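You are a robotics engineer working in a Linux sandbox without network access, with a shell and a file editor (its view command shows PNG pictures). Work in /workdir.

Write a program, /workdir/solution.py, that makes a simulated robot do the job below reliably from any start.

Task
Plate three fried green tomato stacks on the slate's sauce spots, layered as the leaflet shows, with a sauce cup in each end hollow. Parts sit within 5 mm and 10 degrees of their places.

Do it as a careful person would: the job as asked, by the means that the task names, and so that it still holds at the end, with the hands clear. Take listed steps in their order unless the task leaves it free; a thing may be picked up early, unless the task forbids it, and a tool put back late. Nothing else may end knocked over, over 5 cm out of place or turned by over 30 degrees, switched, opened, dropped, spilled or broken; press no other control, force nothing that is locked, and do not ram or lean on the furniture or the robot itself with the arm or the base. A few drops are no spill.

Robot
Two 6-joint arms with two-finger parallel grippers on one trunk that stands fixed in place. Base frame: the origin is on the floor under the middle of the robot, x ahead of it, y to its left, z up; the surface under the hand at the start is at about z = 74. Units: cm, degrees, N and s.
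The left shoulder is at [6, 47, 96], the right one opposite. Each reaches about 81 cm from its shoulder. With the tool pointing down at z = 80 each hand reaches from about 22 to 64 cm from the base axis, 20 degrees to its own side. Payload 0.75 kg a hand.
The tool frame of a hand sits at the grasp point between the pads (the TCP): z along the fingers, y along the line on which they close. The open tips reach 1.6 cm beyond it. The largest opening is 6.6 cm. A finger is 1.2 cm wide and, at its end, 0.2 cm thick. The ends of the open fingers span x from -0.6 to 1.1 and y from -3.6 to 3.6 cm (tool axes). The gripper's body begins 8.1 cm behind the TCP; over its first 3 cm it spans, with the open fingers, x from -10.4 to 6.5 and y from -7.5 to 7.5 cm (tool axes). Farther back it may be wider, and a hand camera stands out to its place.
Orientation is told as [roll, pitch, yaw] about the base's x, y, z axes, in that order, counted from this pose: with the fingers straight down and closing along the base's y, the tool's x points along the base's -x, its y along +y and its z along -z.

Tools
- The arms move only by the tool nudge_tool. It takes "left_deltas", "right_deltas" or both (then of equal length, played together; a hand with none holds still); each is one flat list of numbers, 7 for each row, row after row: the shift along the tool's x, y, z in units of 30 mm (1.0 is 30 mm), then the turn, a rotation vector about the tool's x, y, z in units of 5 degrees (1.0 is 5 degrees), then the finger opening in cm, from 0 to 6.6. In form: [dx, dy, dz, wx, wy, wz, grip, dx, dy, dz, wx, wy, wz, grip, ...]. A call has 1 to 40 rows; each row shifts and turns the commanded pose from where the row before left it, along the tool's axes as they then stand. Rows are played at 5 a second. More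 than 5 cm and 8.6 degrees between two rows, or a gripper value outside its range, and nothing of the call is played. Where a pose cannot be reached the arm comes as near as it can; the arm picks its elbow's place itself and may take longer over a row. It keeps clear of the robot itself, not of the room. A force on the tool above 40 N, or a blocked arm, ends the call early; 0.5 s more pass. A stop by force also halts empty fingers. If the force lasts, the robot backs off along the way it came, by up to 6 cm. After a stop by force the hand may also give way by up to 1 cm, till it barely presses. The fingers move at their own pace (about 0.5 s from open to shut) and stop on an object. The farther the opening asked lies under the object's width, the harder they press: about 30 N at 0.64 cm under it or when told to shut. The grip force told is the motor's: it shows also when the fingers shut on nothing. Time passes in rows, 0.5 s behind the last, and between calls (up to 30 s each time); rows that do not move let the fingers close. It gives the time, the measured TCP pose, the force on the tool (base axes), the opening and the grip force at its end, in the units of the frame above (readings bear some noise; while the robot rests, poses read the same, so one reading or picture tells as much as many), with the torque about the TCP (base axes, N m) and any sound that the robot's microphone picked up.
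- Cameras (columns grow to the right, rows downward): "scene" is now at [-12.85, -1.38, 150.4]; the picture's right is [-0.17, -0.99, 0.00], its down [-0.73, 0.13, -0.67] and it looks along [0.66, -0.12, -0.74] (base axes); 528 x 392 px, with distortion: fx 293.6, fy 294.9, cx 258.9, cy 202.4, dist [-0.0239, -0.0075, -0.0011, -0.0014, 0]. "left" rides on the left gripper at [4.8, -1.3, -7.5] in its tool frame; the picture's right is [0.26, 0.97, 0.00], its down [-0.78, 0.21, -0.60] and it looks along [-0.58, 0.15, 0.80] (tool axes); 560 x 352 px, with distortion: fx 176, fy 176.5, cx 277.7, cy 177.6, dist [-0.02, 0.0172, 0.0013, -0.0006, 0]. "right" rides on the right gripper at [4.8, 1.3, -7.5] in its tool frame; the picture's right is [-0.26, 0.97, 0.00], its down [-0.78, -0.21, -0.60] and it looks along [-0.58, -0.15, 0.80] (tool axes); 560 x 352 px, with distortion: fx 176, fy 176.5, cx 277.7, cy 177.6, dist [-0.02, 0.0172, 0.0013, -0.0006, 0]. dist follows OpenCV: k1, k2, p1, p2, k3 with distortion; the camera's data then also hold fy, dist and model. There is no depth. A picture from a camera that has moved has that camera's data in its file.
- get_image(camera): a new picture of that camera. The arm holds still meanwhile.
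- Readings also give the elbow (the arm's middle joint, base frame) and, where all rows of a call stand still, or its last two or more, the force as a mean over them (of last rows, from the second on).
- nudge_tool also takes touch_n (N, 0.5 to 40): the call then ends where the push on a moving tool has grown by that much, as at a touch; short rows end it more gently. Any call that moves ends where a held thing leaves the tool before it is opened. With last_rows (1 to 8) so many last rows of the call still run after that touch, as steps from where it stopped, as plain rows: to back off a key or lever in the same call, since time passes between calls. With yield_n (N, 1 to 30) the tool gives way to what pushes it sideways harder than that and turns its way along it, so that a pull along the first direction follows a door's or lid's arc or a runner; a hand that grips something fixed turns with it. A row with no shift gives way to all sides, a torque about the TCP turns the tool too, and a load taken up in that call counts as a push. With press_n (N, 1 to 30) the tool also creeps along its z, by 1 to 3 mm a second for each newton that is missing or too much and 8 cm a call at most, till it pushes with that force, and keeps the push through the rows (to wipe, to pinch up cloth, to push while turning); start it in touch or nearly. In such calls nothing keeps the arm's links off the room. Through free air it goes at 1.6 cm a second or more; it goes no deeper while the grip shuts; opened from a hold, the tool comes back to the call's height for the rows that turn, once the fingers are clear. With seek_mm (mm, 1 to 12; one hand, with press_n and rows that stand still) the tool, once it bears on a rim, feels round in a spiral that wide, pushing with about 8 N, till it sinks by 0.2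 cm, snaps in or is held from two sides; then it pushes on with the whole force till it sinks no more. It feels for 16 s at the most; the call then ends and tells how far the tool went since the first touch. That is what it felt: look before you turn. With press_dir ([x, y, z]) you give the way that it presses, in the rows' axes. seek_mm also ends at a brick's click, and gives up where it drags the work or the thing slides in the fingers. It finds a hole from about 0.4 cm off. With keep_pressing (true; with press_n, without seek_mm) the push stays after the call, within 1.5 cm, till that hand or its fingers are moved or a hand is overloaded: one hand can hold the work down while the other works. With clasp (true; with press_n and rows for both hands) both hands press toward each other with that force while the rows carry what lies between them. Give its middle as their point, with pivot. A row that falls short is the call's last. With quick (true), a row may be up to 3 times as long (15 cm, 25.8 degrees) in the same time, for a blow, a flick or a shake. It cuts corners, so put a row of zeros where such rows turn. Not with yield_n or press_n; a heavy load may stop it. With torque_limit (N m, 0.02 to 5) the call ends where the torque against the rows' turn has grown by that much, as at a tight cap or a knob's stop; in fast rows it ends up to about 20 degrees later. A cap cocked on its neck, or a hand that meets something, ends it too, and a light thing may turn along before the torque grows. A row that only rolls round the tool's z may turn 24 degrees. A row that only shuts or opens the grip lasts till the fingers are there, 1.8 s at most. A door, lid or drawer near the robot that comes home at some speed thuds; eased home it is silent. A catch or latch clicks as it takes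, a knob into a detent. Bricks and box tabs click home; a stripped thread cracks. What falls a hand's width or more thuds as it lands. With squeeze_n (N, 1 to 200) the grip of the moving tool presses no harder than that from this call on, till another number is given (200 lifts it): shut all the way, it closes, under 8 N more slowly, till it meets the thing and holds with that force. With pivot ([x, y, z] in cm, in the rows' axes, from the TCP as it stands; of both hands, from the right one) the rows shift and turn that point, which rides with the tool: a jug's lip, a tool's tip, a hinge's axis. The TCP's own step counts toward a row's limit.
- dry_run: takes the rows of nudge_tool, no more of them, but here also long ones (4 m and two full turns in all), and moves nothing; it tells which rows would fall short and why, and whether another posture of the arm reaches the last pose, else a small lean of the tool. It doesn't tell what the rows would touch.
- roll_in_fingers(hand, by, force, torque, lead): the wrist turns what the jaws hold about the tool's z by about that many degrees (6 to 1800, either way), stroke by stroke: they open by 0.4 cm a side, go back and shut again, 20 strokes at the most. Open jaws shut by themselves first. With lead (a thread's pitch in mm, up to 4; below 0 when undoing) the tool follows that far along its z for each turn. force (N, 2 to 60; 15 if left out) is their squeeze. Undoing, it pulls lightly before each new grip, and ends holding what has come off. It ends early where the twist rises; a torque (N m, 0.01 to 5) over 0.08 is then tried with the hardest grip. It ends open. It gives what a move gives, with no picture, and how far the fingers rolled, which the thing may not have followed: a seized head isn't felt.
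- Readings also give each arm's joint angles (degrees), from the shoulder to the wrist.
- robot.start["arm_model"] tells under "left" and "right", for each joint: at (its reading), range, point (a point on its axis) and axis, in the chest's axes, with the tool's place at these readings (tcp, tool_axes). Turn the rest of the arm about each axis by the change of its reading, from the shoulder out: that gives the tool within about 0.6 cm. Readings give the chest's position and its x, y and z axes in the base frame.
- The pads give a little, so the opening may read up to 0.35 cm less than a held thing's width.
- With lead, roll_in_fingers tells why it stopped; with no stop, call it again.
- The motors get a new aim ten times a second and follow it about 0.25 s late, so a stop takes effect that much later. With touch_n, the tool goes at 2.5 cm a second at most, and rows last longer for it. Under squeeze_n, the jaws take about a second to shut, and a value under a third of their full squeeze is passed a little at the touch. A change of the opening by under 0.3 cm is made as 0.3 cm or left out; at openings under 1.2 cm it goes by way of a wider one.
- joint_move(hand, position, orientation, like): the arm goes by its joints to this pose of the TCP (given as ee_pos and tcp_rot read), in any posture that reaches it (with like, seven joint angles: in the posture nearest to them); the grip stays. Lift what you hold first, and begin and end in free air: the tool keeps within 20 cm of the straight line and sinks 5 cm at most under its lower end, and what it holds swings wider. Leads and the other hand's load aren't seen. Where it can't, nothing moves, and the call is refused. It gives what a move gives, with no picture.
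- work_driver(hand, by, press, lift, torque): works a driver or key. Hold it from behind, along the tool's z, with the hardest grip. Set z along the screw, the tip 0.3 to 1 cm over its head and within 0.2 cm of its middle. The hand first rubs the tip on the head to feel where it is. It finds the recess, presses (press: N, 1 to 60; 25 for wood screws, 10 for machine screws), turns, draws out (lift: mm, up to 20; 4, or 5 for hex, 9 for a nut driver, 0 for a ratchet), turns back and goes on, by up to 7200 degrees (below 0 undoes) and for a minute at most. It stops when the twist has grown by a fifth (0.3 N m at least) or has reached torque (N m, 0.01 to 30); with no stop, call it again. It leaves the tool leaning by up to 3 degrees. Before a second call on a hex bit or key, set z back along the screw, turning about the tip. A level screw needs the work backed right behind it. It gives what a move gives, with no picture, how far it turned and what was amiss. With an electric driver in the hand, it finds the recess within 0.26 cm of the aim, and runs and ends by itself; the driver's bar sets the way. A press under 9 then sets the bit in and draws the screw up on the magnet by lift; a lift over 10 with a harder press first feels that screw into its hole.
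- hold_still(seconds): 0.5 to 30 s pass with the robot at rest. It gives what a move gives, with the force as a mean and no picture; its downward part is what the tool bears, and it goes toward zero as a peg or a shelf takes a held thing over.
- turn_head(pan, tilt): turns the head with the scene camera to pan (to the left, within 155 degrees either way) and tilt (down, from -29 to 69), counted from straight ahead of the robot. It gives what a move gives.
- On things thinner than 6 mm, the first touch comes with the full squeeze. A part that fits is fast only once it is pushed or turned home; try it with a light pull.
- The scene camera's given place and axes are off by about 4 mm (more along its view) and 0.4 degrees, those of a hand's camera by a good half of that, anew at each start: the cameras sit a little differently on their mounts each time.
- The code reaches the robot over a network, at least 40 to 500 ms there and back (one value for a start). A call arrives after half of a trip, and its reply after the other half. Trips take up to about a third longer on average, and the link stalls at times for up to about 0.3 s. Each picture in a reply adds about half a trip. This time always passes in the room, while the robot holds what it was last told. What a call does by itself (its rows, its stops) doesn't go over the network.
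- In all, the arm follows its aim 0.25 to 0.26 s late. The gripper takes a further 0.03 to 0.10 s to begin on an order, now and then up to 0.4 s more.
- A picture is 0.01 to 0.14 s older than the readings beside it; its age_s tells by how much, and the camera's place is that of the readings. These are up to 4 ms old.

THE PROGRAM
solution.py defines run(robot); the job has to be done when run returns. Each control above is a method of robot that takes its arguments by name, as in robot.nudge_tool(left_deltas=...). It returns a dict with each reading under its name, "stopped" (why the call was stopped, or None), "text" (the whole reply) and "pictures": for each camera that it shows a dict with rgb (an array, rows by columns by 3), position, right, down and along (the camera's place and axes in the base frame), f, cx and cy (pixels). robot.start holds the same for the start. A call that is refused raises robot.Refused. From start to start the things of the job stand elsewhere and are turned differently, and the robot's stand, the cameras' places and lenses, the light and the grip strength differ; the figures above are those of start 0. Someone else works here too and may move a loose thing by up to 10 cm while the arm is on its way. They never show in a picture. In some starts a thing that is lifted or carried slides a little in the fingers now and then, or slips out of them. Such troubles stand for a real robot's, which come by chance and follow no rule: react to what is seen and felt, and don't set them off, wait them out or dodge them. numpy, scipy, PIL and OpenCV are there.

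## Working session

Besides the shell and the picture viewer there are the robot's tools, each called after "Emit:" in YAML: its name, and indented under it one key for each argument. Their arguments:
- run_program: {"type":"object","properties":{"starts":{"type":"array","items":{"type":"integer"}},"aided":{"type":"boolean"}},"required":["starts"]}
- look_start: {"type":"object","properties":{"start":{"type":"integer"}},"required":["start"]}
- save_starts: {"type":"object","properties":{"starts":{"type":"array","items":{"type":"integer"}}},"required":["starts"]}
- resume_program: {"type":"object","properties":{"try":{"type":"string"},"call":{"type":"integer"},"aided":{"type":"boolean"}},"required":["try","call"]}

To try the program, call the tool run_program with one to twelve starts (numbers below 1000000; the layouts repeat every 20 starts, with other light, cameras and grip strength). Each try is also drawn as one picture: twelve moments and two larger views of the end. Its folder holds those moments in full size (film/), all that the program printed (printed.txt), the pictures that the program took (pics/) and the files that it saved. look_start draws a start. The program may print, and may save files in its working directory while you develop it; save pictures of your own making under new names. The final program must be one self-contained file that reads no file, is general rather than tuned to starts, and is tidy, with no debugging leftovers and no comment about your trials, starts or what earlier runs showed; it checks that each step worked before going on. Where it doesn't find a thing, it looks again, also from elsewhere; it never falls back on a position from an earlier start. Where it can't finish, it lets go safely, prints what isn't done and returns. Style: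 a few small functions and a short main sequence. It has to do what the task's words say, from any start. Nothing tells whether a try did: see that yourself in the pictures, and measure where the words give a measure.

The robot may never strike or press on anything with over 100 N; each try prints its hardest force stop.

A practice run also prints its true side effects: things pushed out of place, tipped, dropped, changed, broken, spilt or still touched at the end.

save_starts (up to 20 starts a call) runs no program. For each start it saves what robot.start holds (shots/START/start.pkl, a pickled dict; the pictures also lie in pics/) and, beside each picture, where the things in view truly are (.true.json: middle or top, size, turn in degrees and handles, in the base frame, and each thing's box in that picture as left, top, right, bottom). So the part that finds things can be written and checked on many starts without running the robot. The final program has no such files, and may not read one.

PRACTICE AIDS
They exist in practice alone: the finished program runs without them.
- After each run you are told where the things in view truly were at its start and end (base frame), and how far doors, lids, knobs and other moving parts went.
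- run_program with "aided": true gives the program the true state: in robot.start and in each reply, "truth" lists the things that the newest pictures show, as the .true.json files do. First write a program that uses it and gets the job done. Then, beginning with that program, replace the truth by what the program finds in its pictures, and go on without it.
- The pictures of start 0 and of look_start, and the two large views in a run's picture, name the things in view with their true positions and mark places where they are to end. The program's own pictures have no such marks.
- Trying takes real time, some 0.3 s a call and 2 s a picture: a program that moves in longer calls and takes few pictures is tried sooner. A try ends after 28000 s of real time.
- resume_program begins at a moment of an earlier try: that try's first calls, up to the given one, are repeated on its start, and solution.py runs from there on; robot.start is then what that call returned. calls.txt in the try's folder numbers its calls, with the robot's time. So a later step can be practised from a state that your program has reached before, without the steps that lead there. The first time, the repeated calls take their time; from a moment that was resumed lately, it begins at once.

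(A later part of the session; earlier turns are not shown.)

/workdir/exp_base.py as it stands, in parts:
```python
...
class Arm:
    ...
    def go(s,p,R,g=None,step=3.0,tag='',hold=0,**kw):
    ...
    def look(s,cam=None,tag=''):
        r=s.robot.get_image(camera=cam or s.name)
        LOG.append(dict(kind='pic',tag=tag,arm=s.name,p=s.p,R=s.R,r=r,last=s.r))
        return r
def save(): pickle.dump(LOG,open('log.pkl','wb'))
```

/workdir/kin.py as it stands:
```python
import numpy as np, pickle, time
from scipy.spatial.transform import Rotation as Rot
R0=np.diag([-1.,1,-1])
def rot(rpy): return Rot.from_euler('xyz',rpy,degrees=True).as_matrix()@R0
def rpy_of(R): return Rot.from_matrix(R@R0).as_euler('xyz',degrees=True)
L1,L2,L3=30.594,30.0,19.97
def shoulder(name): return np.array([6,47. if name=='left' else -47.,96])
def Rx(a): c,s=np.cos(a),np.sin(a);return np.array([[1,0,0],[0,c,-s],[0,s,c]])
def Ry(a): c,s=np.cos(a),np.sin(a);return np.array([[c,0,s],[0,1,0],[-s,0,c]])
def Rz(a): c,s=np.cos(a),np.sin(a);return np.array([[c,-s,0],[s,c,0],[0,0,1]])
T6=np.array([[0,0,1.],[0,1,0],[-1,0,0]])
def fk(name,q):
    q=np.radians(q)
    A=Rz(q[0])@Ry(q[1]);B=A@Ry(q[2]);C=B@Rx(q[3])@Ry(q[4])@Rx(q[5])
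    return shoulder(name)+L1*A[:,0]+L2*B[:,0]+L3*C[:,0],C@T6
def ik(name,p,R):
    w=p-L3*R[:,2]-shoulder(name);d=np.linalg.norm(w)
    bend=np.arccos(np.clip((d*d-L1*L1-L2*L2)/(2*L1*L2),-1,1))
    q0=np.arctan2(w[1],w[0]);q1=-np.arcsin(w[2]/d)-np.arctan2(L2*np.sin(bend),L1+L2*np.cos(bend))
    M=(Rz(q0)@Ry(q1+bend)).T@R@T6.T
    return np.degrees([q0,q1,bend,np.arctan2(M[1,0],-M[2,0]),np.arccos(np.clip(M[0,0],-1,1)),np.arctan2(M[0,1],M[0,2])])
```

Emit:
run_program:
  starts: [0,5]
  aided: true

```text
start 0: the program ran to its end; ended at 219 s after 275 calls; force stops 0; side effects: none; picture: runs/005_start0/film.png
truly, at the start (base frame, cm): slate platter middle [36.6, -5.1, 74.8], turned 81.0 degrees; fried green tomato middle [49.7, 34.0, 75.1], turned -92.0 degrees; mozzarella round middle [49.0, -33.3, 74.9], turned -43.0 degrees; red tomato slice middle [40.0, -39.5, 74.9], turned 4.0 degrees; fried green tomato middle [49.4, 25.0, 75.1], turned 49.0 degrees; pickle chip middle [49.1, -58.5, 74.5], turned 12.0 degrees; fried green tomato middle [43.1, 34.2, 75.1], turned 143.0 degrees; ham round middle [40.0, -33.3, 74.9], turned -168.0 degrees; pimento cheese round middle [49.0, -39.5, 74.9], turned -121.0 degrees; fried green tomato middle [42.8, 25.3, 75.1], turned -76.0 degrees; yellow cherry tomato half middle [39.7, -56.3, 74.9], turned -63.0 degrees; fried green tomato middle [36.5, 34.5, 75.1], turned 18.0 degrees; mozzarella round middle [31.0, -45.7, 74.9], turned 67.0 degrees; red tomato slice middle [31.0, -33.3, 74.9], turned 114.0 degrees; fried green tomato middle [36.2, 25.5, 75.1], turned 159.0 degrees; pickle chip middle [31.0, -39.5, 74.9], turned -152.0 degrees
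truly, at the end (base frame, cm): slate platter middle [36.6, -5.1, 74.8], turned 81.0 degrees; fried green tomato middle [49.7, 34.0, 75.1], turned -92.0 degrees; mozzarella round middle [49.0, -33.3, 74.9], turned -43.0 degrees; red tomato slice middle [40.0, -39.5, 74.9], turned 4.0 degrees; fried green tomato middle [49.4, 25.0, 75.1], turned 49.0 degrees; pickle chip middle [49.1, -58.5, 74.5], turned 12.0 degrees; fried green tomato middle [43.1, 34.2, 75.1], turned 143.0 degrees; ham round middle [40.0, -33.3, 74.9], turned -168.0 degrees; pimento cheese round middle [49.0, -39.5, 74.9], turned -121.0 degrees; fried green tomato middle [42.8, 25.3, 75.1], turned -76.0 degrees; yellow cherry tomato half middle [39.7, -56.3, 74.9], turned -63.0 degrees; fried green tomato middle [36.5, 34.5, 75.1], turned 18.0 degrees; mozzarella round middle [31.0, -45.7, 74.9], turned 67.0 degrees; red tomato slice middle [31.0, -33.3, 74.9], turned 114.0 degrees; fried green tomato middle [36.2, 25.5, 75.1], turned 159.0 degrees; pickle chip middle [31.0, -39.5, 74.9], turned -152.0 degrees
time_s: 218.7
left_ee_pos: [39.81, 35.02, 87.54]
left_tcp_rot: [-0.2, 0.7, -19.7]
left_contact_force: [-2.1, 0.4, -0.7]
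left_wrist_torque: [-0.08, -0.15, 0.0]
left_width: 6.61
left_finger_force: 0.0
left_joint angles: [19.4, 10.5, 0.0, 113.8, 0.2, 56.5, -0.4]
left_elbow: [16.69, 43.19, 124.41]
right_ee_pos: [34.98, -45.09, 105.19]
right_tcp_rot: [0.5, 0.6, 0.1]
right_contact_force: [0.6, 1.0, 0.5]
right_wrist_torque: [-0.02, -0.01, -0.02]
right_width: 6.61
right_finger_force: 0.0
right_joint angles: [3.4, -12.6, 0.0, 105.3, 0.5, 87.9, 3.3]
right_elbow: [5.31, -47.0, 126.6]
left joints allow a turn about the tool's z of: [170.0, -170.0]
chest position: [0.01, -0.01, 96.0]
chest axes: [[1.0, 0.0, 0.0], [0.0, 1.0, 0.0], [0.0, 0.0, 1.0]]
head pan, tilt: [-9.9, 48.0]
dict_keys(['stopped', 'text', 'taken', 'truth', 'pictures']) taken

start 5: the program ran to its end; ended at 230 s after 275 calls; force stops 0; side effects: none; picture: runs/005_start5/film.png
truly, at the start (base frame, cm): slate platter middle [50.2, -0.2, 74.8], turned -93.0 degrees; fried green tomato middle [55.0, 39.0, 75.1], turned -90.0 degrees; mozzarella round middle [54.0, -28.3, 74.9], turned -43.0 degrees; red tomato slice middle [45.0, -34.5, 74.9], turned 4.0 degrees; fried green tomato middle [55.0, 30.0, 75.1], turned 51.0 degrees; pickle chip middle [52.3, -53.3, 74.5], turned -94.0 degrees; fried green tomato middle [48.4, 39.0, 75.1], turned 145.0 degrees; ham round middle [45.0, -28.3, 74.9], turned -168.0 degrees; pimento cheese round middle [54.0, -34.5, 74.9], turned -121.0 degrees; fried green tomato middle [48.4, 30.0, 75.1], turned -74.0 degrees; yellow cherry tomato half middle [44.8, -49.9, 74.9], turned 115.0 degrees; fried green tomato middle [41.8, 39.0, 75.1], turned 20.0 degrees; mozzarella round middle [36.0, -40.7, 74.9], turned 67.0 degrees; red tomato slice middle [36.0, -28.3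, 74.9], turned 114.0 degrees; fried green tomato middle [41.8, 30.0, 75.1], turned 161.0 degrees; pickle chip middle [36.0, -34.5, 74.9], turned -152.0 degrees
truly, at the end (base frame, cm): slate platter middle [50.2, -0.2, 74.8], turned -93.0 degrees; fried green tomato middle [55.0, 39.0, 75.1], turned -90.0 degrees; mozzarella round middle [54.0, -28.3, 74.9], turned -43.0 degrees; red tomato slice middle [45.0, -34.5, 74.9], turned 4.0 degrees; fried green tomato middle [55.0, 30.0, 75.1], turned 51.0 degrees; pickle chip middle [52.3, -53.3, 74.5], turned -94.0 degrees; fried green tomato middle [48.4, 39.0, 75.1], turned 145.0 degrees; ham round middle [45.0, -28.3, 74.9], turned -168.0 degrees; pimento cheese round middle [54.0, -34.5, 74.9], turned -121.0 degrees; fried green tomato middle [48.4, 30.0, 75.1], turned -74.0 degrees; yellow cherry tomato half middle [44.8, -49.9, 74.9], turned 115.0 degrees; fried green tomato middle [41.8, 39.0, 75.1], turned 20.0 degrees; mozzarella round middle [36.0, -40.7, 74.9], turned 67.0 degrees; red tomato slice middle [36.0, -28.3, 74.9], turned 114.0 degrees; fried green tomato middle [41.8, 30.0, 75.1], turned 161.0 degrees; pickle chip middle [36.0, -34.5, 74.9], turned -152.0 degrees
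time_s: 229.4
left_ee_pos: [39.71, 35.08, 87.43]
left_tcp_rot: [-0.1, 1.0, -19.9]
left_contact_force: [-1.3, 0.0, 0.1]
left_wrist_torque: [0.09, 0.13, -0.01]
left_width: 6.61
left_finger_force: 0.1
left_joint angles: [19.4, 10.6, 0.0, 113.9, 0.1, 56.5, -0.6]
left_elbow: [16.72, 43.19, 124.41]
right_ee_pos: [34.89, -44.95, 105.1]
right_tcp_rot: [0.3, 0.5, 0.0]
right_contact_force: [1.5, 0.2, -0.3]
right_wrist_torque: [0.03, 0.0, -0.03]
right_width: 6.61
right_finger_force: 0.1
right_joint angles: [3.9, -12.8, 0.0, 105.6, 0.3, 87.6, 3.8]
right_elbow: [5.2, -47.12, 126.6]
left joints allow a turn about the tool's z of: [170.0, -170.0]
chest position: [-0.01, -0.0, 95.99]
chest axes: [[1.0, 0.0, 0.0], [0.0, 1.0, 0.0], [0.0, 0.0, 1.0]]
head pan, tilt: [-0.9, 45.1]
dict_keys(['stopped', 'text', 'taken', 'truth', 'pictures']) taken
```

```bash
cd /workdir; ls runs/*
```

```text
runs/002_start1:
pics

runs/003_start0:
calls.txt
film
film.png
pics
printed.txt
solution.py

runs/004_start0:
calls.txt
film
film.png
pics
printed.txt
solution.py

runs/005_start0:
calls.txt
film
film.png
log.pkl
pics
printed.txt
solution.py

runs/005_start5:
calls.txt
film
film.png
log.pkl
pics
printed.txt
solution.py
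```

```bash
cd /workdir; cat > a1.py <<'EOF'
from kin import *
import sys
np.set_printoptions(precision=2,suppress=True,linewidth=200)
L=pickle.load(open(sys.argv[1],'rb'))
cur=None;line=[]
for e in L:
    if e['kind']!='move' or e['arm']!='left':continue
    r=e['r'];qm=ik('left',np.array(r['left_ee_pos']),rot(r['left_tcp_rot']));qc=ik('left',e['p'],e['R'])
    if e['tag']=='jm':
        print('\nJM',qc,qm-qc,r['left_ee_pos']);q0=qc;continue
    j=int(e['tag'][1])
    if cur!=j: print('\nj',j,end=' ');cur=j
    print(f'{qc[j]-q0[j]:.1f}:{qm[j]-q0[j]:.2f}',end=' ')
EOF
python3 a1.py runs/005_start0/log.pkl; echo; python3 a1.py runs/005_start5/log.pkl
```

```text
JM [-47.29 -38.55  52.23   0.    76.32  -2.29] [-0.17  0.01  0.32  0.09 -0.02 -0.49] [41.81, 8.02, 87.83]

j 0 0.5:0.28 1.0:0.87 1.5:1.32 2.0:1.90 3.0:2.85 2.5:2.65 2.0:2.09 1.5:1.51 1.0:1.16 0.5:0.76 0.0:0.06 -0.5:-0.37 -1.0:-0.78 -2.0:-1.94 0.0:-0.19 
j 1 0.5:0.75 1.0:1.19 1.5:1.86 2.0:2.50 3.0:3.23 2.5:3.24 2.0:3.31 1.5:3.32 1.0:3.29 0.5:3.26 -0.0:3.03 -0.5:2.23 -1.0:2.05 -2.0:0.64 -0.0:0.68 
j 2 0.5:0.92 1.0:1.06 1.5:1.19 2.0:1.72 3.0:2.50 2.5:2.84 2.0:2.64 1.5:2.22 1.0:1.46 0.5:1.21 0.0:0.74 -0.5:0.08 -1.0:0.08 -2.0:-1.12 0.0:0.28 
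j 3 0.5:0.47 1.0:0.48 1.5:1.30 2.0:2.13 3.0:2.95 2.5:2.54 2.0:2.12 1.5:1.81 1.0:1.29 0.5:0.77 -0.0:0.36 -0.5:-0.47 -1.0:-0.78 -2.0:-1.81 -0.0:-0.36 
j 4 0.5:-0.05 1.0:0.77 1.5:1.28 2.0:1.71 3.0:2.56 2.5:2.70 2.0:2.26 1.5:2.01 1.0:1.49 0.5:0.25 -0.0:0.26 -0.5:-0.13 -1.0:-0.51 -2.0:-1.49 -0.0:-0.36 
j 5 0.5:0.26 1.0:0.85 1.5:0.96 2.0:1.80 3.0:2.78 2.5:2.62 2.0:2.53 1.5:1.81 1.0:1.42 0.5:0.91 0.0:0.19 -0.5:-0.07 -1.0:-0.86 -2.0:-1.81 0.0:-0.38 
JM [-48.24 -29.85  38.4    0.09  61.45  -0.27] [ 0.19  0.34  0.9  -0.16  0.65 -0.13] [47.69, 0.58, 86.98]

j 0 0.5:0.47 1.0:0.97 1.5:1.31 2.0:1.92 3.0:2.97 2.5:2.71 2.0:2.25 1.5:1.76 1.0:1.07 0.5:0.71 0.0:0.24 -0.5:-0.42 -1.0:-0.72 -2.0:-1.87 0.0:-0.15 
j 1 0.5:1.01 1.0:1.48 1.5:2.10 2.0:2.51 3.0:3.32 2.5:3.37 2.0:3.39 1.5:3.44 1.0:3.42 0.5:3.37 0.0:3.36 -0.5:3.08 -1.0:2.44 -2.0:1.15 0.0:0.95 
j 2 0.5:0.92 1.0:1.02 1.5:1.99 2.0:1.98 3.0:3.15 2.5:3.10 2.0:2.94 1.5:2.19 1.0:1.79 0.5:1.41 0.0:0.89 -0.5:0.36 -1.0:-0.14 -2.0:-1.25 0.0:-0.09 
j 3 0.5:0.30 1.0:0.69 1.5:1.14 2.0:1.77 3.0:2.90 2.5:2.45 2.0:2.26 1.5:1.68 1.0:1.04 0.5:0.55 0.0:-0.08 -0.5:-0.58 -1.0:-0.74 -2.0:-1.77 0.0:0.21 
j 4 0.5:0.20 1.0:1.04 1.5:2.17 2.0:1.78 3.0:2.59 2.5:2.80 2.0:2.48 1.5:2.16 1.0:1.96 0.5:1.01 0.0:0.63 -0.5:-0.02 -1.0:-0.38 -2.0:-1.37 0.0:-0.57 
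j 5 0.5:0.23 1.0:0.51 1.5:1.43 2.0:1.69 3.0:2.54 2.5:2.40 2.0:2.12 1.5:1.83 1.0:1.59 0.5:0.82 0.0:0.26 -0.5:-0.43 -1.0:-0.70 -2.0:-1.47 0.0:-0.38 
JM [-19.44 -68.84 102.35   0.    56.49   0.56] [-0.16  2.22 -0.35  0.03  0.33  0.03] [39.76, 34.99, 86.76]

j 0 0.5:0.37 1.0:0.93 1.5:1.44 2.0:1.73 3.0:2.83 2.5:2.54 2.0:2.15 1.5:1.75 1.0:1.00 0.5:0.66 0.0:0.17 -0.5:-0.25 -1.0:-0.81 -2.0:-1.68 0.0:-0.05 
j 1 0.5:1.90 1.0:1.88 1.5:1.88 2.0:1.93 3.0:3.07 2.5:3.07 2.0:3.10 1.5:3.10 1.0:3.08 0.5:2.80 0.0:2.24 -0.5:1.61 -1.0:1.41 -2.0:0.30 0.0:0.21 
j 2 0.5:0.23 1.0:0.62 1.5:1.18 2.0:1.81 3.0:2.84 2.5:2.92 2.0:2.78 1.5:2.54 1.0:1.64 0.5:1.32 0.0:0.83 -0.5:0.21 -1.0:-0.33 -2.0:-1.24 0.0:-0.23 
j 3 0.5:0.48 1.0:0.97 1.5:1.09 2.0:1.69 3.0:2.78 2.5:2.42 2.0:2.06 1.5:1.81 1.0:1.21 0.5:0.61 -0.0:0.25 -0.5:-0.12 -1.0:-1.08 -2.0:-1.93 -0.0:-0.11 
j 4 0.5:0.53 1.0:0.75 1.5:1.14 2.0:1.74 3.0:2.61 2.5:2.60 2.0:2.49 1.5:1.67 1.0:1.46 0.5:0.74 0.0:0.41 -0.5:-0.47 -1.0:-0.46 -2.0:-1.69 0.0:-0.21 
j 5 0.5:0.00 1.0:0.50 1.5:1.30 2.0:1.59 3.0:2.77 2.5:2.29 2.0:2.29 1.5:1.76 1.0:1.29 0.5:1.00 0.0:0.05 -0.5:-0.23 -1.0:-0.62 -2.0:-1.78 0.0:-0.13 

JM [-47.29 -38.55  52.23   0.    76.32  -2.29] [-0.11  0.22  0.87  0.04  0.31 -0.32] [41.56, 8.35, 87.36]

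j 0 0.5:0.43 1.0:0.99 1.5:1.44 2.0:1.92 3.0:2.93 2.5:2.81 2.0:2.30 1.5:1.78 1.0:1.26 0.5:0.73 0.0:0.17 -0.5:-0.24 -1.0:-0.67 -2.0:-1.78 0.0:-0.20 
j 1 0.5:0.73 1.0:1.33 1.5:2.07 2.0:2.26 3.0:3.01 2.5:3.25 2.0:3.29 1.5:3.22 1.0:3.23 0.5:3.29 -0.0:3.24 -0.5:2.51 -1.0:2.26 -2.0:0.73 -0.0:0.64 
j 2 0.5:0.36 1.0:1.17 1.5:1.27 2.0:2.52 3.0:3.00 2.5:2.67 2.0:2.63 1.5:1.98 1.0:1.98 0.5:1.46 0.0:0.87 -0.5:0.39 -1.0:-0.01 -2.0:-1.00 0.0:0.20 
j 3 0.5:0.27 1.0:0.78 1.5:1.30 2.0:1.72 3.0:2.75 2.5:2.75 2.0:2.54 1.5:1.51 1.0:1.30 0.5:0.78 -0.0:0.47 -0.5:0.06 -1.0:-0.97 -2.0:-1.81 -0.0:-0.15 
j 4 0.5:0.08 1.0:0.37 1.5:0.94 2.0:1.45 3.0:2.44 2.5:2.30 2.0:2.13 1.5:1.64 1.0:1.13 0.5:0.62 -0.0:0.05 -0.5:-0.31 -1.0:-0.56 -2.0:-1.35 -0.0:-0.56 
j 5 0.5:0.18 1.0:0.73 1.5:1.23 2.0:1.62 3.0:3.00 2.5:2.71 2.0:2.41 1.5:1.53 1.0:1.22 0.5:0.93 0.0:0.34 -0.5:-0.26 -1.0:-0.81 -2.0:-1.59 0.0:-0.41 
JM [-48.24 -29.85  38.4    0.09  61.45  -0.27] [ 0.15  0.18  1.11 -0.03  0.5   0.06] [47.68, 0.59, 87.04]

j 0 0.5:0.26 1.0:0.85 1.5:1.49 2.0:1.97 3.0:2.76 2.5:2.47 2.0:2.21 1.5:1.54 1.0:1.25 0.5:0.53 0.0:0.10 -0.5:-0.25 -1.0:-0.68 -2.0:-1.81 0.0:0.15 
j 1 0.5:0.55 1.0:1.44 1.5:2.07 2.0:2.33 3.0:2.91 2.5:3.16 2.0:3.21 1.5:3.15 1.0:3.22 0.5:3.23 0.0:3.20 -0.5:2.26 -1.0:1.81 -2.0:1.06 0.0:0.99 
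j 2 0.5:1.00 1.0:1.43 1.5:1.85 2.0:2.20 3.0:2.28 2.5:2.26 2.0:2.04 1.5:2.16 1.0:1.38 0.5:0.97 0.0:0.70 -0.5:-0.52 -1.0:-0.68 -2.0:-1.43 0.0:0.44 
j 3 0.5:0.57 1.0:0.67 1.5:1.14 2.0:1.94 3.0:2.58 2.5:2.58 2.0:2.31 1.5:1.74 1.0:1.16 0.5:0.58 0.0:0.01 -0.5:-0.49 -1.0:-0.87 -2.0:-1.64 0.0:-0.39 
j 4 0.5:0.71 1.0:0.66 1.5:1.45 2.0:1.29 3.0:2.34 2.5:3.04 2.0:1.93 1.5:1.88 1.0:1.28 0.5:0.60 0.0:0.30 -0.5:-0.03 -1.0:-0.84 -2.0:-1.72 0.0:-0.75 
j 5 0.5:0.58 1.0:0.58 1.5:1.24 2.0:1.81 3.0:2.76 2.5:2.76 2.0:2.49 1.5:1.65 1.0:1.28 0.5:1.00 0.0:0.04 -0.5:-0.14 -1.0:-0.55 -2.0:-1.67 0.0:-0.40 
JM [-19.44 -68.84 102.35   0.    56.49   0.56] [-0.22  2.12 -0.21  0.14  0.19 -0.2 ] [39.73, 34.99, 86.76]

j 0 0.5:0.35 1.0:0.80 1.5:1.25 2.0:1.75 3.0:2.76 2.5:2.60 2.0:2.10 1.5:1.54 1.0:1.16 0.5:0.56 0.0:0.04 -0.5:-0.39 -1.0:-0.96 -2.0:-1.87 0.0:-0.39 
j 1 0.5:1.56 1.0:1.55 1.5:1.55 2.0:1.95 3.0:2.92 2.5:3.11 2.0:3.09 1.5:3.13 1.0:3.10 0.5:2.57 0.0:2.06 -0.5:1.81 -1.0:1.27 -2.0:0.28 0.0:0.27 
j 2 0.5:0.17 1.0:0.74 1.5:1.23 2.0:1.86 3.0:3.06 2.5:3.19 2.0:2.91 1.5:2.30 1.0:1.81 0.5:1.28 0.0:0.77 -0.5:0.27 -1.0:-0.16 -2.0:-1.23 0.0:0.12 
j 3 0.5:0.49 1.0:0.61 1.5:1.34 2.0:1.95 3.0:2.80 2.5:2.56 2.0:2.19 1.5:1.46 1.0:1.46 0.5:0.62 -0.0:0.25 -0.5:-0.23 -1.0:-0.96 -2.0:-1.81 -0.0:-0.48 
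j 4 0.5:0.17 1.0:0.88 1.5:1.08 2.0:1.69 3.0:2.73 2.5:2.85 2.0:2.49 1.5:1.92 1.0:1.28 0.5:0.57 0.0:-0.07 -0.5:-0.26 -1.0:-0.99 -2.0:-1.60 0.0:-0.55 
j 5 0.5:0.32 1.0:1.35 1.5:1.50 2.0:1.49 3.0:3.22 2.5:2.71 2.0:2.50 1.5:1.92 1.0:1.57 0.5:1.21 0.0:0.35 -0.5:-0.40 -1.0:-0.40 -2.0:-1.50 0.0:-0.02 
```

```bash
cd /workdir; cat > e2.py <<'EOF'
def yaw_to(name,p):
    d=np.array(p[:2])-shoulder(name)[:2];return np.degrees(np.arctan2(d[1],d[0])),np.hypot(*d)
def hover(A,p,lean,hs,tag,yaw=None):
    y,d=yaw_to(A.name,p)
    if yaw is None:yaw=y
    while d-21*np.sin(np.radians(lean))>58.3:lean+=2
    if lean>30:return
    R=rot([0,-lean,yaw])
    A.go([A.p[0],A.p[1],90],A.R)
    A.go(np.array([p[0],p[1],90]),R)
    for h in hs:
        A.go(np.array(p)+[0,0,h]-1.6*R[:,2],R,step=2)
        A.look(tag=f'{tag} {lean} {h}')
def run(robot):
    L=Arm(robot,'left');R=Arm(robot,'right')
    R.go([30,-50,100],[0,0,0]);L.go([30,50,100],[0,0,0])
    robot.turn_head(pan=0,tilt=54)
    T=L.look('scene',tag='scene')['truth']
    g=lambda n:sorted([np.array(t['centre'])+[0,0,t['size'][2]/2] for t in T if t['name'].startswith(n)],key=lambda c:c[0])
    F=g('fried');sl=[t for t in T if t['name'].startswith('slate')][0]
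    c=np.array(sl['centre']);c[2]=75.4;a=np.radians(sl['yaw']);u=np.array([np.cos(a),np.sin(a),0]);u*=np.sign(u[1])
    hover(L,F[5],0,[6,2],'fried');hover(L,F[2],20,[6,2],'fried')
    hover(L,F[0]+[-6.4,0,2],0,[5,2],'cup');hover(L,F[1]+[-6.4,0,2],15,[5,2],'cup',yaw=0)
    hover(L,c+17*u,0,[8,3],'hollow');hover(L,c+8.3*u,0,[8,3],'spot');hover(L,c,15,[8,3],'spot')
    L.go([L.p[0],L.p[1],92],L.R);L.go([30,50,100],[0,0,0])
    for n,le in [('moz',0),('ham',15),('pim',0),('red',0),('pick',0),('yell',15)]:
        hover(R,g(n)[-1],le,[6,2],n,yaw=45)
    hover(R,c-17*u,10,[8,3],'hollow');hover(R,c-8.3*u,0,[8,3],'spot')
    R.go([R.p[0],R.p[1],92],R.R)
    for gr in [5.4,3,0]:
        R.go(R.p,R.R,g=gr,hold=2);R.look(tag=f'grip{gr}')
    save()
EOF
cat kin.py exp_base.py e2.py > solution.py
```

```text
(no output)
```

Emit:
run_program:
  starts: [0,9,11,8]
  aided: true

```text
start 0: the program ran to its end; ended at 103 s after 103 calls; force stops 0; side effects: none; picture: runs/006_start0/film.png
truly, at the start (base frame, cm): slate platter middle [36.6, -5.1, 74.8], turned 81.0 degrees; fried green tomato middle [49.7, 34.0, 75.1], turned -92.0 degrees; mozzarella round middle [49.0, -33.3, 74.9], turned -43.0 degrees; red tomato slice middle [40.0, -39.5, 74.9], turned 4.0 degrees; fried green tomato middle [49.4, 25.0, 75.1], turned 49.0 degrees; pickle chip middle [49.1, -58.5, 74.5], turned 12.0 degrees; fried green tomato middle [43.1, 34.2, 75.1], turned 143.0 degrees; ham round middle [40.0, -33.3, 74.9], turned -168.0 degrees; pimento cheese round middle [49.0, -39.5, 74.9], turned -121.0 degrees; fried green tomato middle [42.8, 25.3, 75.1], turned -76.0 degrees; yellow cherry tomato half middle [39.7, -56.3, 74.9], turned -63.0 degrees; fried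 green tomato middle [36.5, 34.5, 75.1], turned 18.0 degrees; mozzarella round middle [31.0, -45.7, 74.9], turned 67.0 degrees; red tomato slice middle [31.0, -33.3, 74.9], turned 114.0 degrees; fried green tomato middle [36.2, 25.5, 75.1], turned 159.0 degrees; pickle chip middle [31.0, -39.5, 74.9], turned -152.0 degrees
truly, at the end (base frame, cm): slate platter middle [36.6, -5.1, 74.8], turned 81.0 degrees; fried green tomato middle [49.7, 34.0, 75.1], turned -92.0 degrees; mozzarella round middle [49.0, -33.3, 74.9], turned -43.0 degrees; red tomato slice middle [40.0, -39.5, 74.9], turned 4.0 degrees; fried green tomato middle [49.4, 25.0, 75.1], turned 49.0 degrees; pickle chip middle [49.1, -58.5, 74.5], turned 12.0 degrees; fried green tomato middle [43.1, 34.2, 75.1], turned 143.0 degrees; ham round middle [40.0, -33.3, 74.9], turned -168.0 degrees; pimento cheese round middle [49.0, -39.5, 74.9], turned -121.0 degrees; fried green tomato middle [42.8, 25.3, 75.1], turned -76.0 degrees; yellow cherry tomato half middle [39.7, -56.3, 74.9], turned -63.0 degrees; fried green tomato middle [36.5, 34.5, 75.1], turned 18.0 degrees; mozzarella round middle [31.0, -45.7, 74.9], turned 67.0 degrees; red tomato slice middle [31.0, -33.3, 74.9], turned 114.0 degrees; fried green tomato middle [36.2, 25.5, 75.1], turned 159.0 degrees; pickle chip middle [31.0, -39.5, 74.9], turned -152.0 degrees

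start 9: the program ran to its end; ended at 124 s after 103 calls; force stops 0; side effects: none; picture: runs/006_start9/film.png
truly, at the start (base frame, cm): slate platter middle [45.0, 5.2, 74.8], turned -85.0 degrees; fried green tomato middle [50.0, 44.0, 75.1], turned -90.0 degrees; mozzarella round middle [49.1, -22.8, 74.9], turned -43.0 degrees; red tomato slice middle [40.2, -29.1, 74.9], turned 4.0 degrees; fried green tomato middle [50.0, 35.0, 75.1], turned 51.0 degrees; pickle chip middle [39.2, -47.2, 74.5], turned 141.0 degrees; fried green tomato middle [43.4, 44.0, 75.1], turned 145.0 degrees; ham round middle [40.1, -22.9, 74.9], turned -168.0 degrees; pimento cheese round middle [49.2, -29.0, 74.9], turned -121.0 degrees; fried green tomato middle [43.4, 35.0, 75.1], turned -74.0 degrees; yellow cherry tomato half middle [33.3, -45.7, 74.9], turned 61.0 degrees; fried green tomato middle [36.8, 44.0, 75.1], turned 20.0 degrees; mozzarella round middle [31.2, -35.4, 74.9], turned 67.0 degrees; red tomato slice middle [31.1, -23.0, 74.9], turned 114.0 degrees; fried green tomato middle [36.8, 35.0, 75.1], turned 161.0 degrees; pickle chip middle [31.2, -29.2, 74.9], turned -152.0 degrees
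truly, at the end (base frame, cm): slate platter middle [45.0, 5.2, 74.8], turned -85.0 degrees; fried green tomato middle [50.0, 44.0, 75.1], turned -90.0 degrees; mozzarella round middle [49.1, -22.8, 74.9], turned -43.0 degrees; red tomato slice middle [40.2, -29.1, 74.9], turned 4.0 degrees; fried green tomato middle [50.0, 35.0, 75.1], turned 51.0 degrees; pickle chip middle [39.2, -47.2, 74.5], turned 141.0 degrees; fried green tomato middle [43.4, 44.0, 75.1], turned 145.0 degrees; ham round middle [40.1, -22.9, 74.9], turned -168.0 degrees; pimento cheese round middle [49.2, -29.0, 74.9], turned -121.0 degrees; fried green tomato middle [43.4, 35.0, 75.1], turned -74.0 degrees; yellow cherry tomato half middle [33.3, -45.7, 74.9], turned 61.0 degrees; fried green tomato middle [36.8, 44.0, 75.1], turned 20.0 degrees; mozzarella round middle [31.2, -35.4, 74.9], turned 67.0 degrees; red tomato slice middle [31.1, -23.0, 74.9], turned 114.0 degrees; fried green tomato middle [36.8, 35.0, 75.1], turned 161.0 degrees; pickle chip middle [31.2, -29.2, 74.9], turned -152.0 degrees

start 11: the program ran to its end; ended at 118 s after 103 calls; force stops 0; side effects: none; picture: runs/006_start11/film.png
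truly, at the start (base frame, cm): slate platter middle [42.0, 0.3, 74.8], turned -93.0 degrees; fried green tomato middle [50.4, 39.7, 75.1], turned -91.0 degrees; mozzarella round middle [49.0, -28.3, 74.9], turned -43.0 degrees; red tomato slice middle [40.0, -34.5, 74.9], turned 4.0 degrees; fried green tomato middle [50.2, 30.7, 75.1], turned 50.0 degrees; pickle chip middle [40.0, -49.4, 74.5], turned -80.0 degrees; fried green tomato middle [43.8, 39.8, 75.1], turned 144.0 degrees; ham round middle [40.0, -28.3, 74.9], turned -168.0 degrees; pimento cheese round middle [49.0, -34.5, 74.9], turned -121.0 degrees; fried green tomato middle [43.6, 30.8, 75.1], turned -75.0 degrees; yellow cherry tomato half middle [51.7, -48.5, 74.9], turned 171.0 degrees; fried green tomato middle [37.2, 39.9, 75.1], turned 19.0 degrees; mozzarella round middle [31.0, -40.7, 74.9], turned 67.0 degrees; red tomato slice middle [31.0, -28.3, 74.9], turned 114.0 degrees; fried green tomato middle [37.0, 30.9, 75.1], turned 160.0 degrees; pickle chip middle [31.0, -34.5, 74.9], turned -152.0 degrees
truly, at the end (base frame, cm): slate platter middle [42.0, 0.3, 74.8], turned -93.0 degrees; fried green tomato middle [50.4, 39.7, 75.1], turned -91.0 degrees; mozzarella round middle [49.0, -28.3, 74.9], turned -43.0 degrees; red tomato slice middle [40.0, -34.5, 74.9], turned 4.0 degrees; fried green tomato middle [50.2, 30.7, 75.1], turned 50.0 degrees; pickle chip middle [40.0, -49.4, 74.5], turned -80.0 degrees; fried green tomato middle [43.8, 39.8, 75.1], turned 144.0 degrees; ham round middle [40.0, -28.3, 74.9], turned -168.0 degrees; pimento cheese round middle [49.0, -34.5, 74.9], turned -121.0 degrees; fried green tomato middle [43.6, 30.8, 75.1], turned -75.0 degrees; yellow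 cherry tomato half middle [51.7, -48.5, 74.9], turned 171.0 degrees; fried green tomato middle [37.2, 39.9, 75.1], turned 19.0 degrees; mozzarella round middle [31.0, -40.7, 74.9], turned 67.0 degrees; red tomato slice middle [31.0, -28.3, 74.9], turned 114.0 degrees; fried green tomato middle [37.0, 30.9, 75.1], turned 160.0 degrees; pickle chip middle [31.0, -34.5, 74.9], turned -152.0 degrees

start 8: the program ran to its end; ended at 112 s after 103 calls; force stops 0; side effects: none; picture: runs/006_start8/film.png
truly, at the start (base frame, cm): slate platter middle [47.6, 4.7, 74.8], turned -93.0 degrees; fried green tomato middle [53.5, 44.3, 75.1], turned -97.0 degrees; mozzarella round middle [54.2, -23.5, 74.9], turned -42.0 degrees; red tomato slice middle [45.3, -29.8, 74.9], turned 5.0 degrees; fried green tomato middle [52.4, 35.4, 75.1], turned 44.0 degrees; pickle chip middle [55.5, -47.8, 74.5], turned 79.0 degrees; fried green tomato middle [46.9, 45.1, 75.1], turned 138.0 degrees; ham round middle [45.2, -23.6, 74.9], turned -167.0 degrees; pimento cheese round middle [54.3, -29.7, 74.9], turned -120.0 degrees; fried green tomato middle [45.8, 36.2, 75.1], turned -81.0 degrees; yellow cherry tomato half middle [49.3, -54.0, 74.9], turned -15.0 degrees; fried green tomato middle [40.4, 45.9, 75.1], turned 13.0 degrees; mozzarella round middle [36.4, -36.1, 74.9], turned 68.0 degrees; red tomato slice middle [36.2, -23.7, 74.9], turned 115.0 degrees; fried green tomato middle [39.3, 37.0, 75.1], turned 154.0 degrees; pickle chip middle [36.3, -29.9, 74.9], turned -151.0 degrees
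truly, at the end (base frame, cm): slate platter middle [47.6, 4.7, 74.8], turned -93.0 degrees; fried green tomato middle [53.5, 44.3, 75.1], turned -97.0 degrees; mozzarella round middle [54.2, -23.5, 74.9], turned -42.0 degrees; red tomato slice middle [45.3, -29.8, 74.9], turned 5.0 degrees; fried green tomato middle [52.4, 35.4, 75.1], turned 44.0 degrees; fried green tomato middle [46.9, 45.1, 75.1], turned 138.0 degrees; ham round middle [45.2, -23.6, 74.9], turned -167.0 degrees; pimento cheese round middle [54.3, -29.7, 74.9], turned -120.0 degrees; fried green tomato middle [45.8, 36.2, 75.1], turned -81.0 degrees; yellow cherry tomato half middle [49.3, -54.0, 74.9], turned -15.0 degrees; fried green tomato middle [40.4, 45.9, 75.1], turned 13.0 degrees; mozzarella round middle [36.4, -36.1, 74.9], turned 68.0 degrees; red tomato slice middle [36.2, -23.7, 74.9], turned 115.0 degrees; fried green tomato middle [39.3, 37.0, 75.1], turned 154.0 degrees; pickle chip middle [36.3, -29.9, 74.9], turned -151.0 degrees; pink sauce cup middle [32.5, 37.8, 76.1], turned -97.0 degrees
```

```bash
cd /workdir; cat > sheet.py <<'EOF'
import pickle,sys,cv2,numpy as np
L=[e for e in pickle.load(open(sys.argv[1]+'/log.pkl','rb')) if e['kind']=='pic' and 'scene' not in e['r']['pictures']]
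idx=eval(sys.argv[2]) if len(sys.argv)>2 else range(len(L))
cols=int(sys.argv[3]) if len(sys.argv)>3 else 4
ims=[]
for i in idx:
    if i>=len(L):break
    e=L[i];im=list(e['r']['pictures'].values())[0]['rgb'][:,:,::-1].copy()
    cv2.putText(im,f"{i} {e['tag']}",(5,345),0,.6,(0,255,255),1);ims.append(im)
while len(ims)%cols:ims.append(ims[0]*0)
cv2.imwrite('v/sheet.png',np.vstack([np.hstack(ims[k:k+cols]) for k in range(0,len(ims),cols)]))
EOF
python3 sheet.py runs/006_start0 "range(0,12)" 3
```

```text
(no output)
```

View /workdir/v/sheet.png

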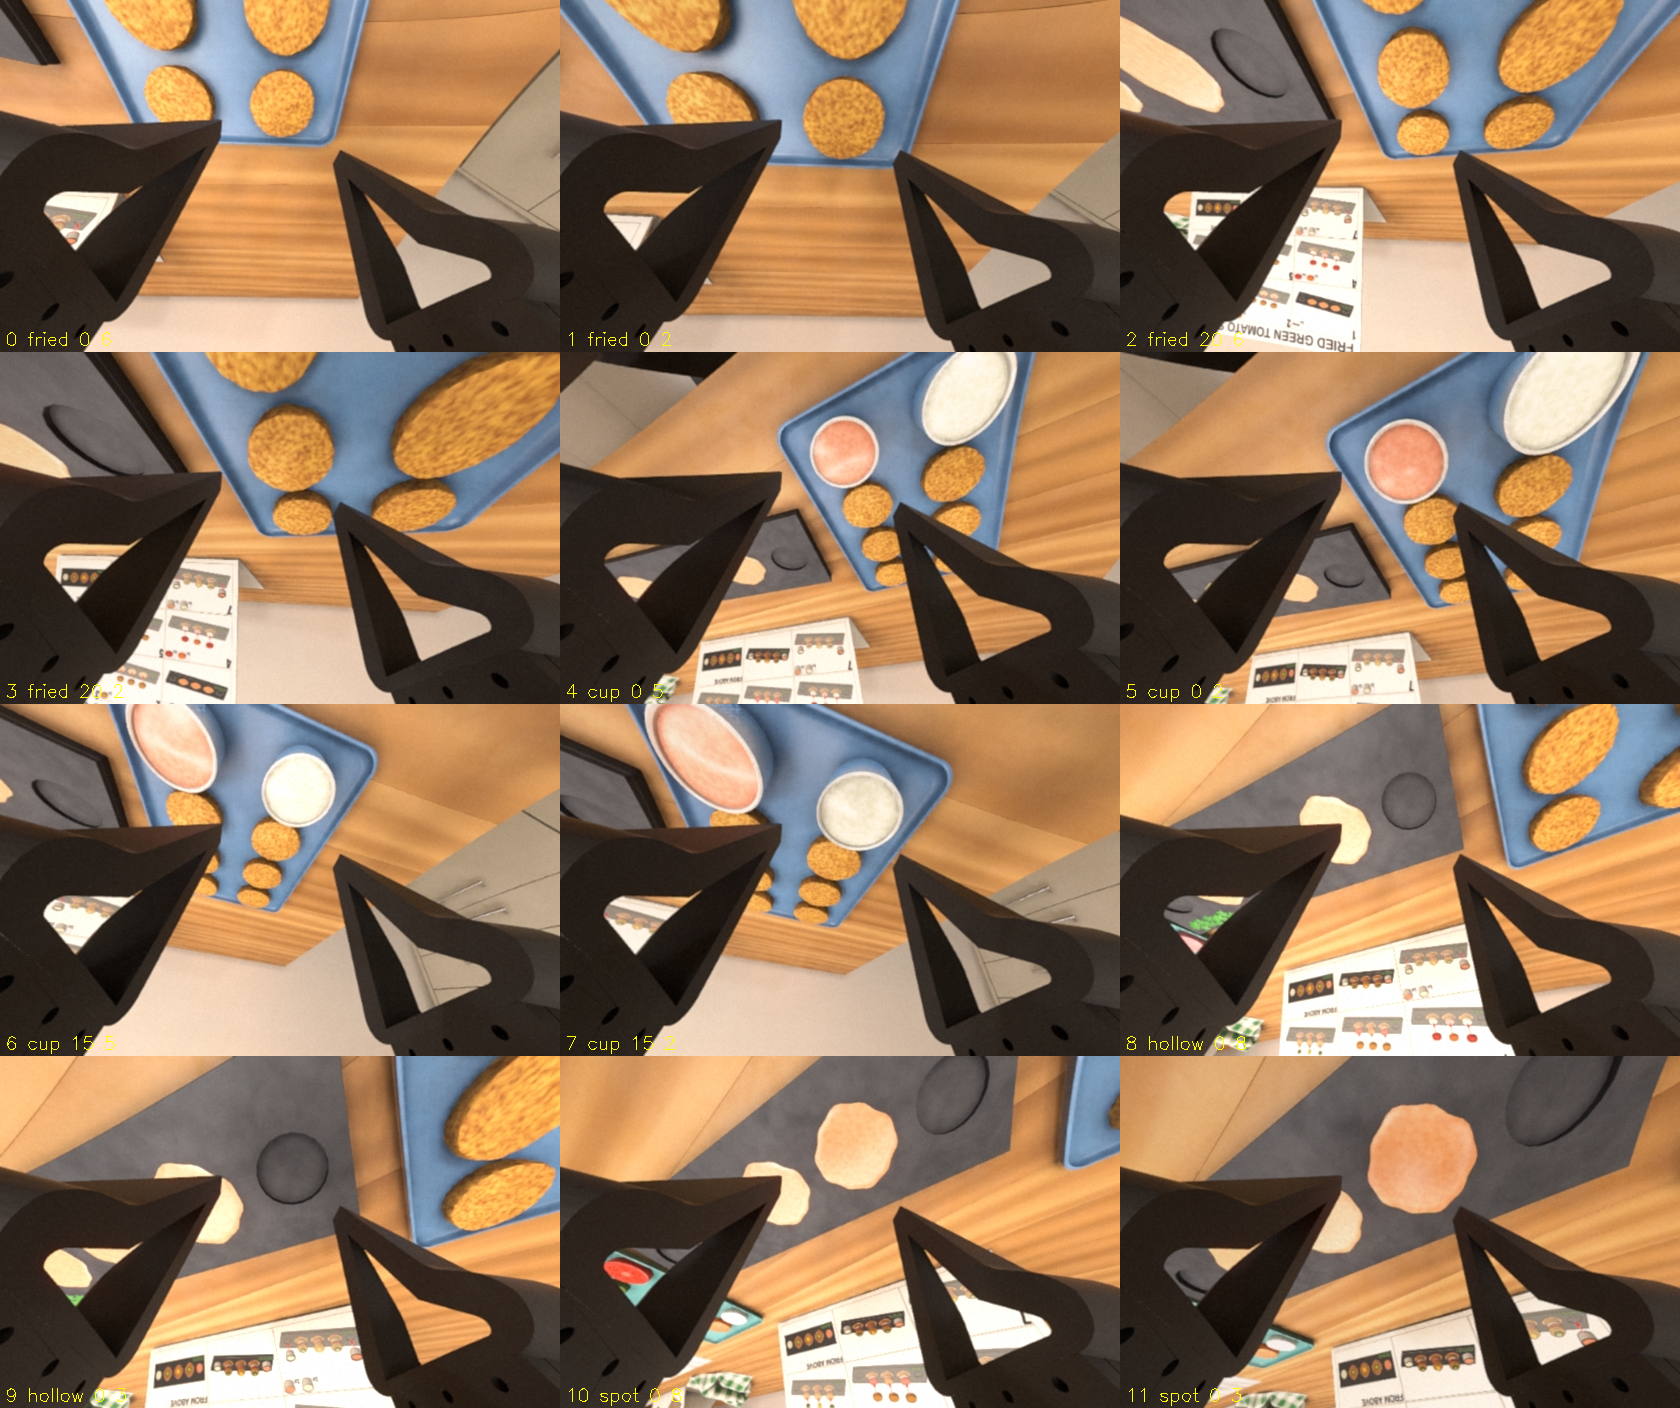

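```bash
cd /workdir; python3 sheet.py runs/006_start9 "[15,17,19,21,23,25,27,29,30,31,32,9]" 3; cp v/sheet.png v/sheet2.png;  python3 sheet.py runs/006_start11 "[1,5,7,9,11,15,17,19,21,23,25,27]" 3; python3 - <<'EOF'
import pickle
for s in [0,9,11,8]:
    L=pickle.load(open(f'runs/006_start{s}/log.pkl','rb'))
    seen={}
    for e in L:
        for t in e['r'].get('truth',[]) or []:
            if 'cup' in t['name']: seen[t['name']]=t
    print(s,seen)
EOF
```

```text
0 {}
9 {}
11 {}
8 {}
```

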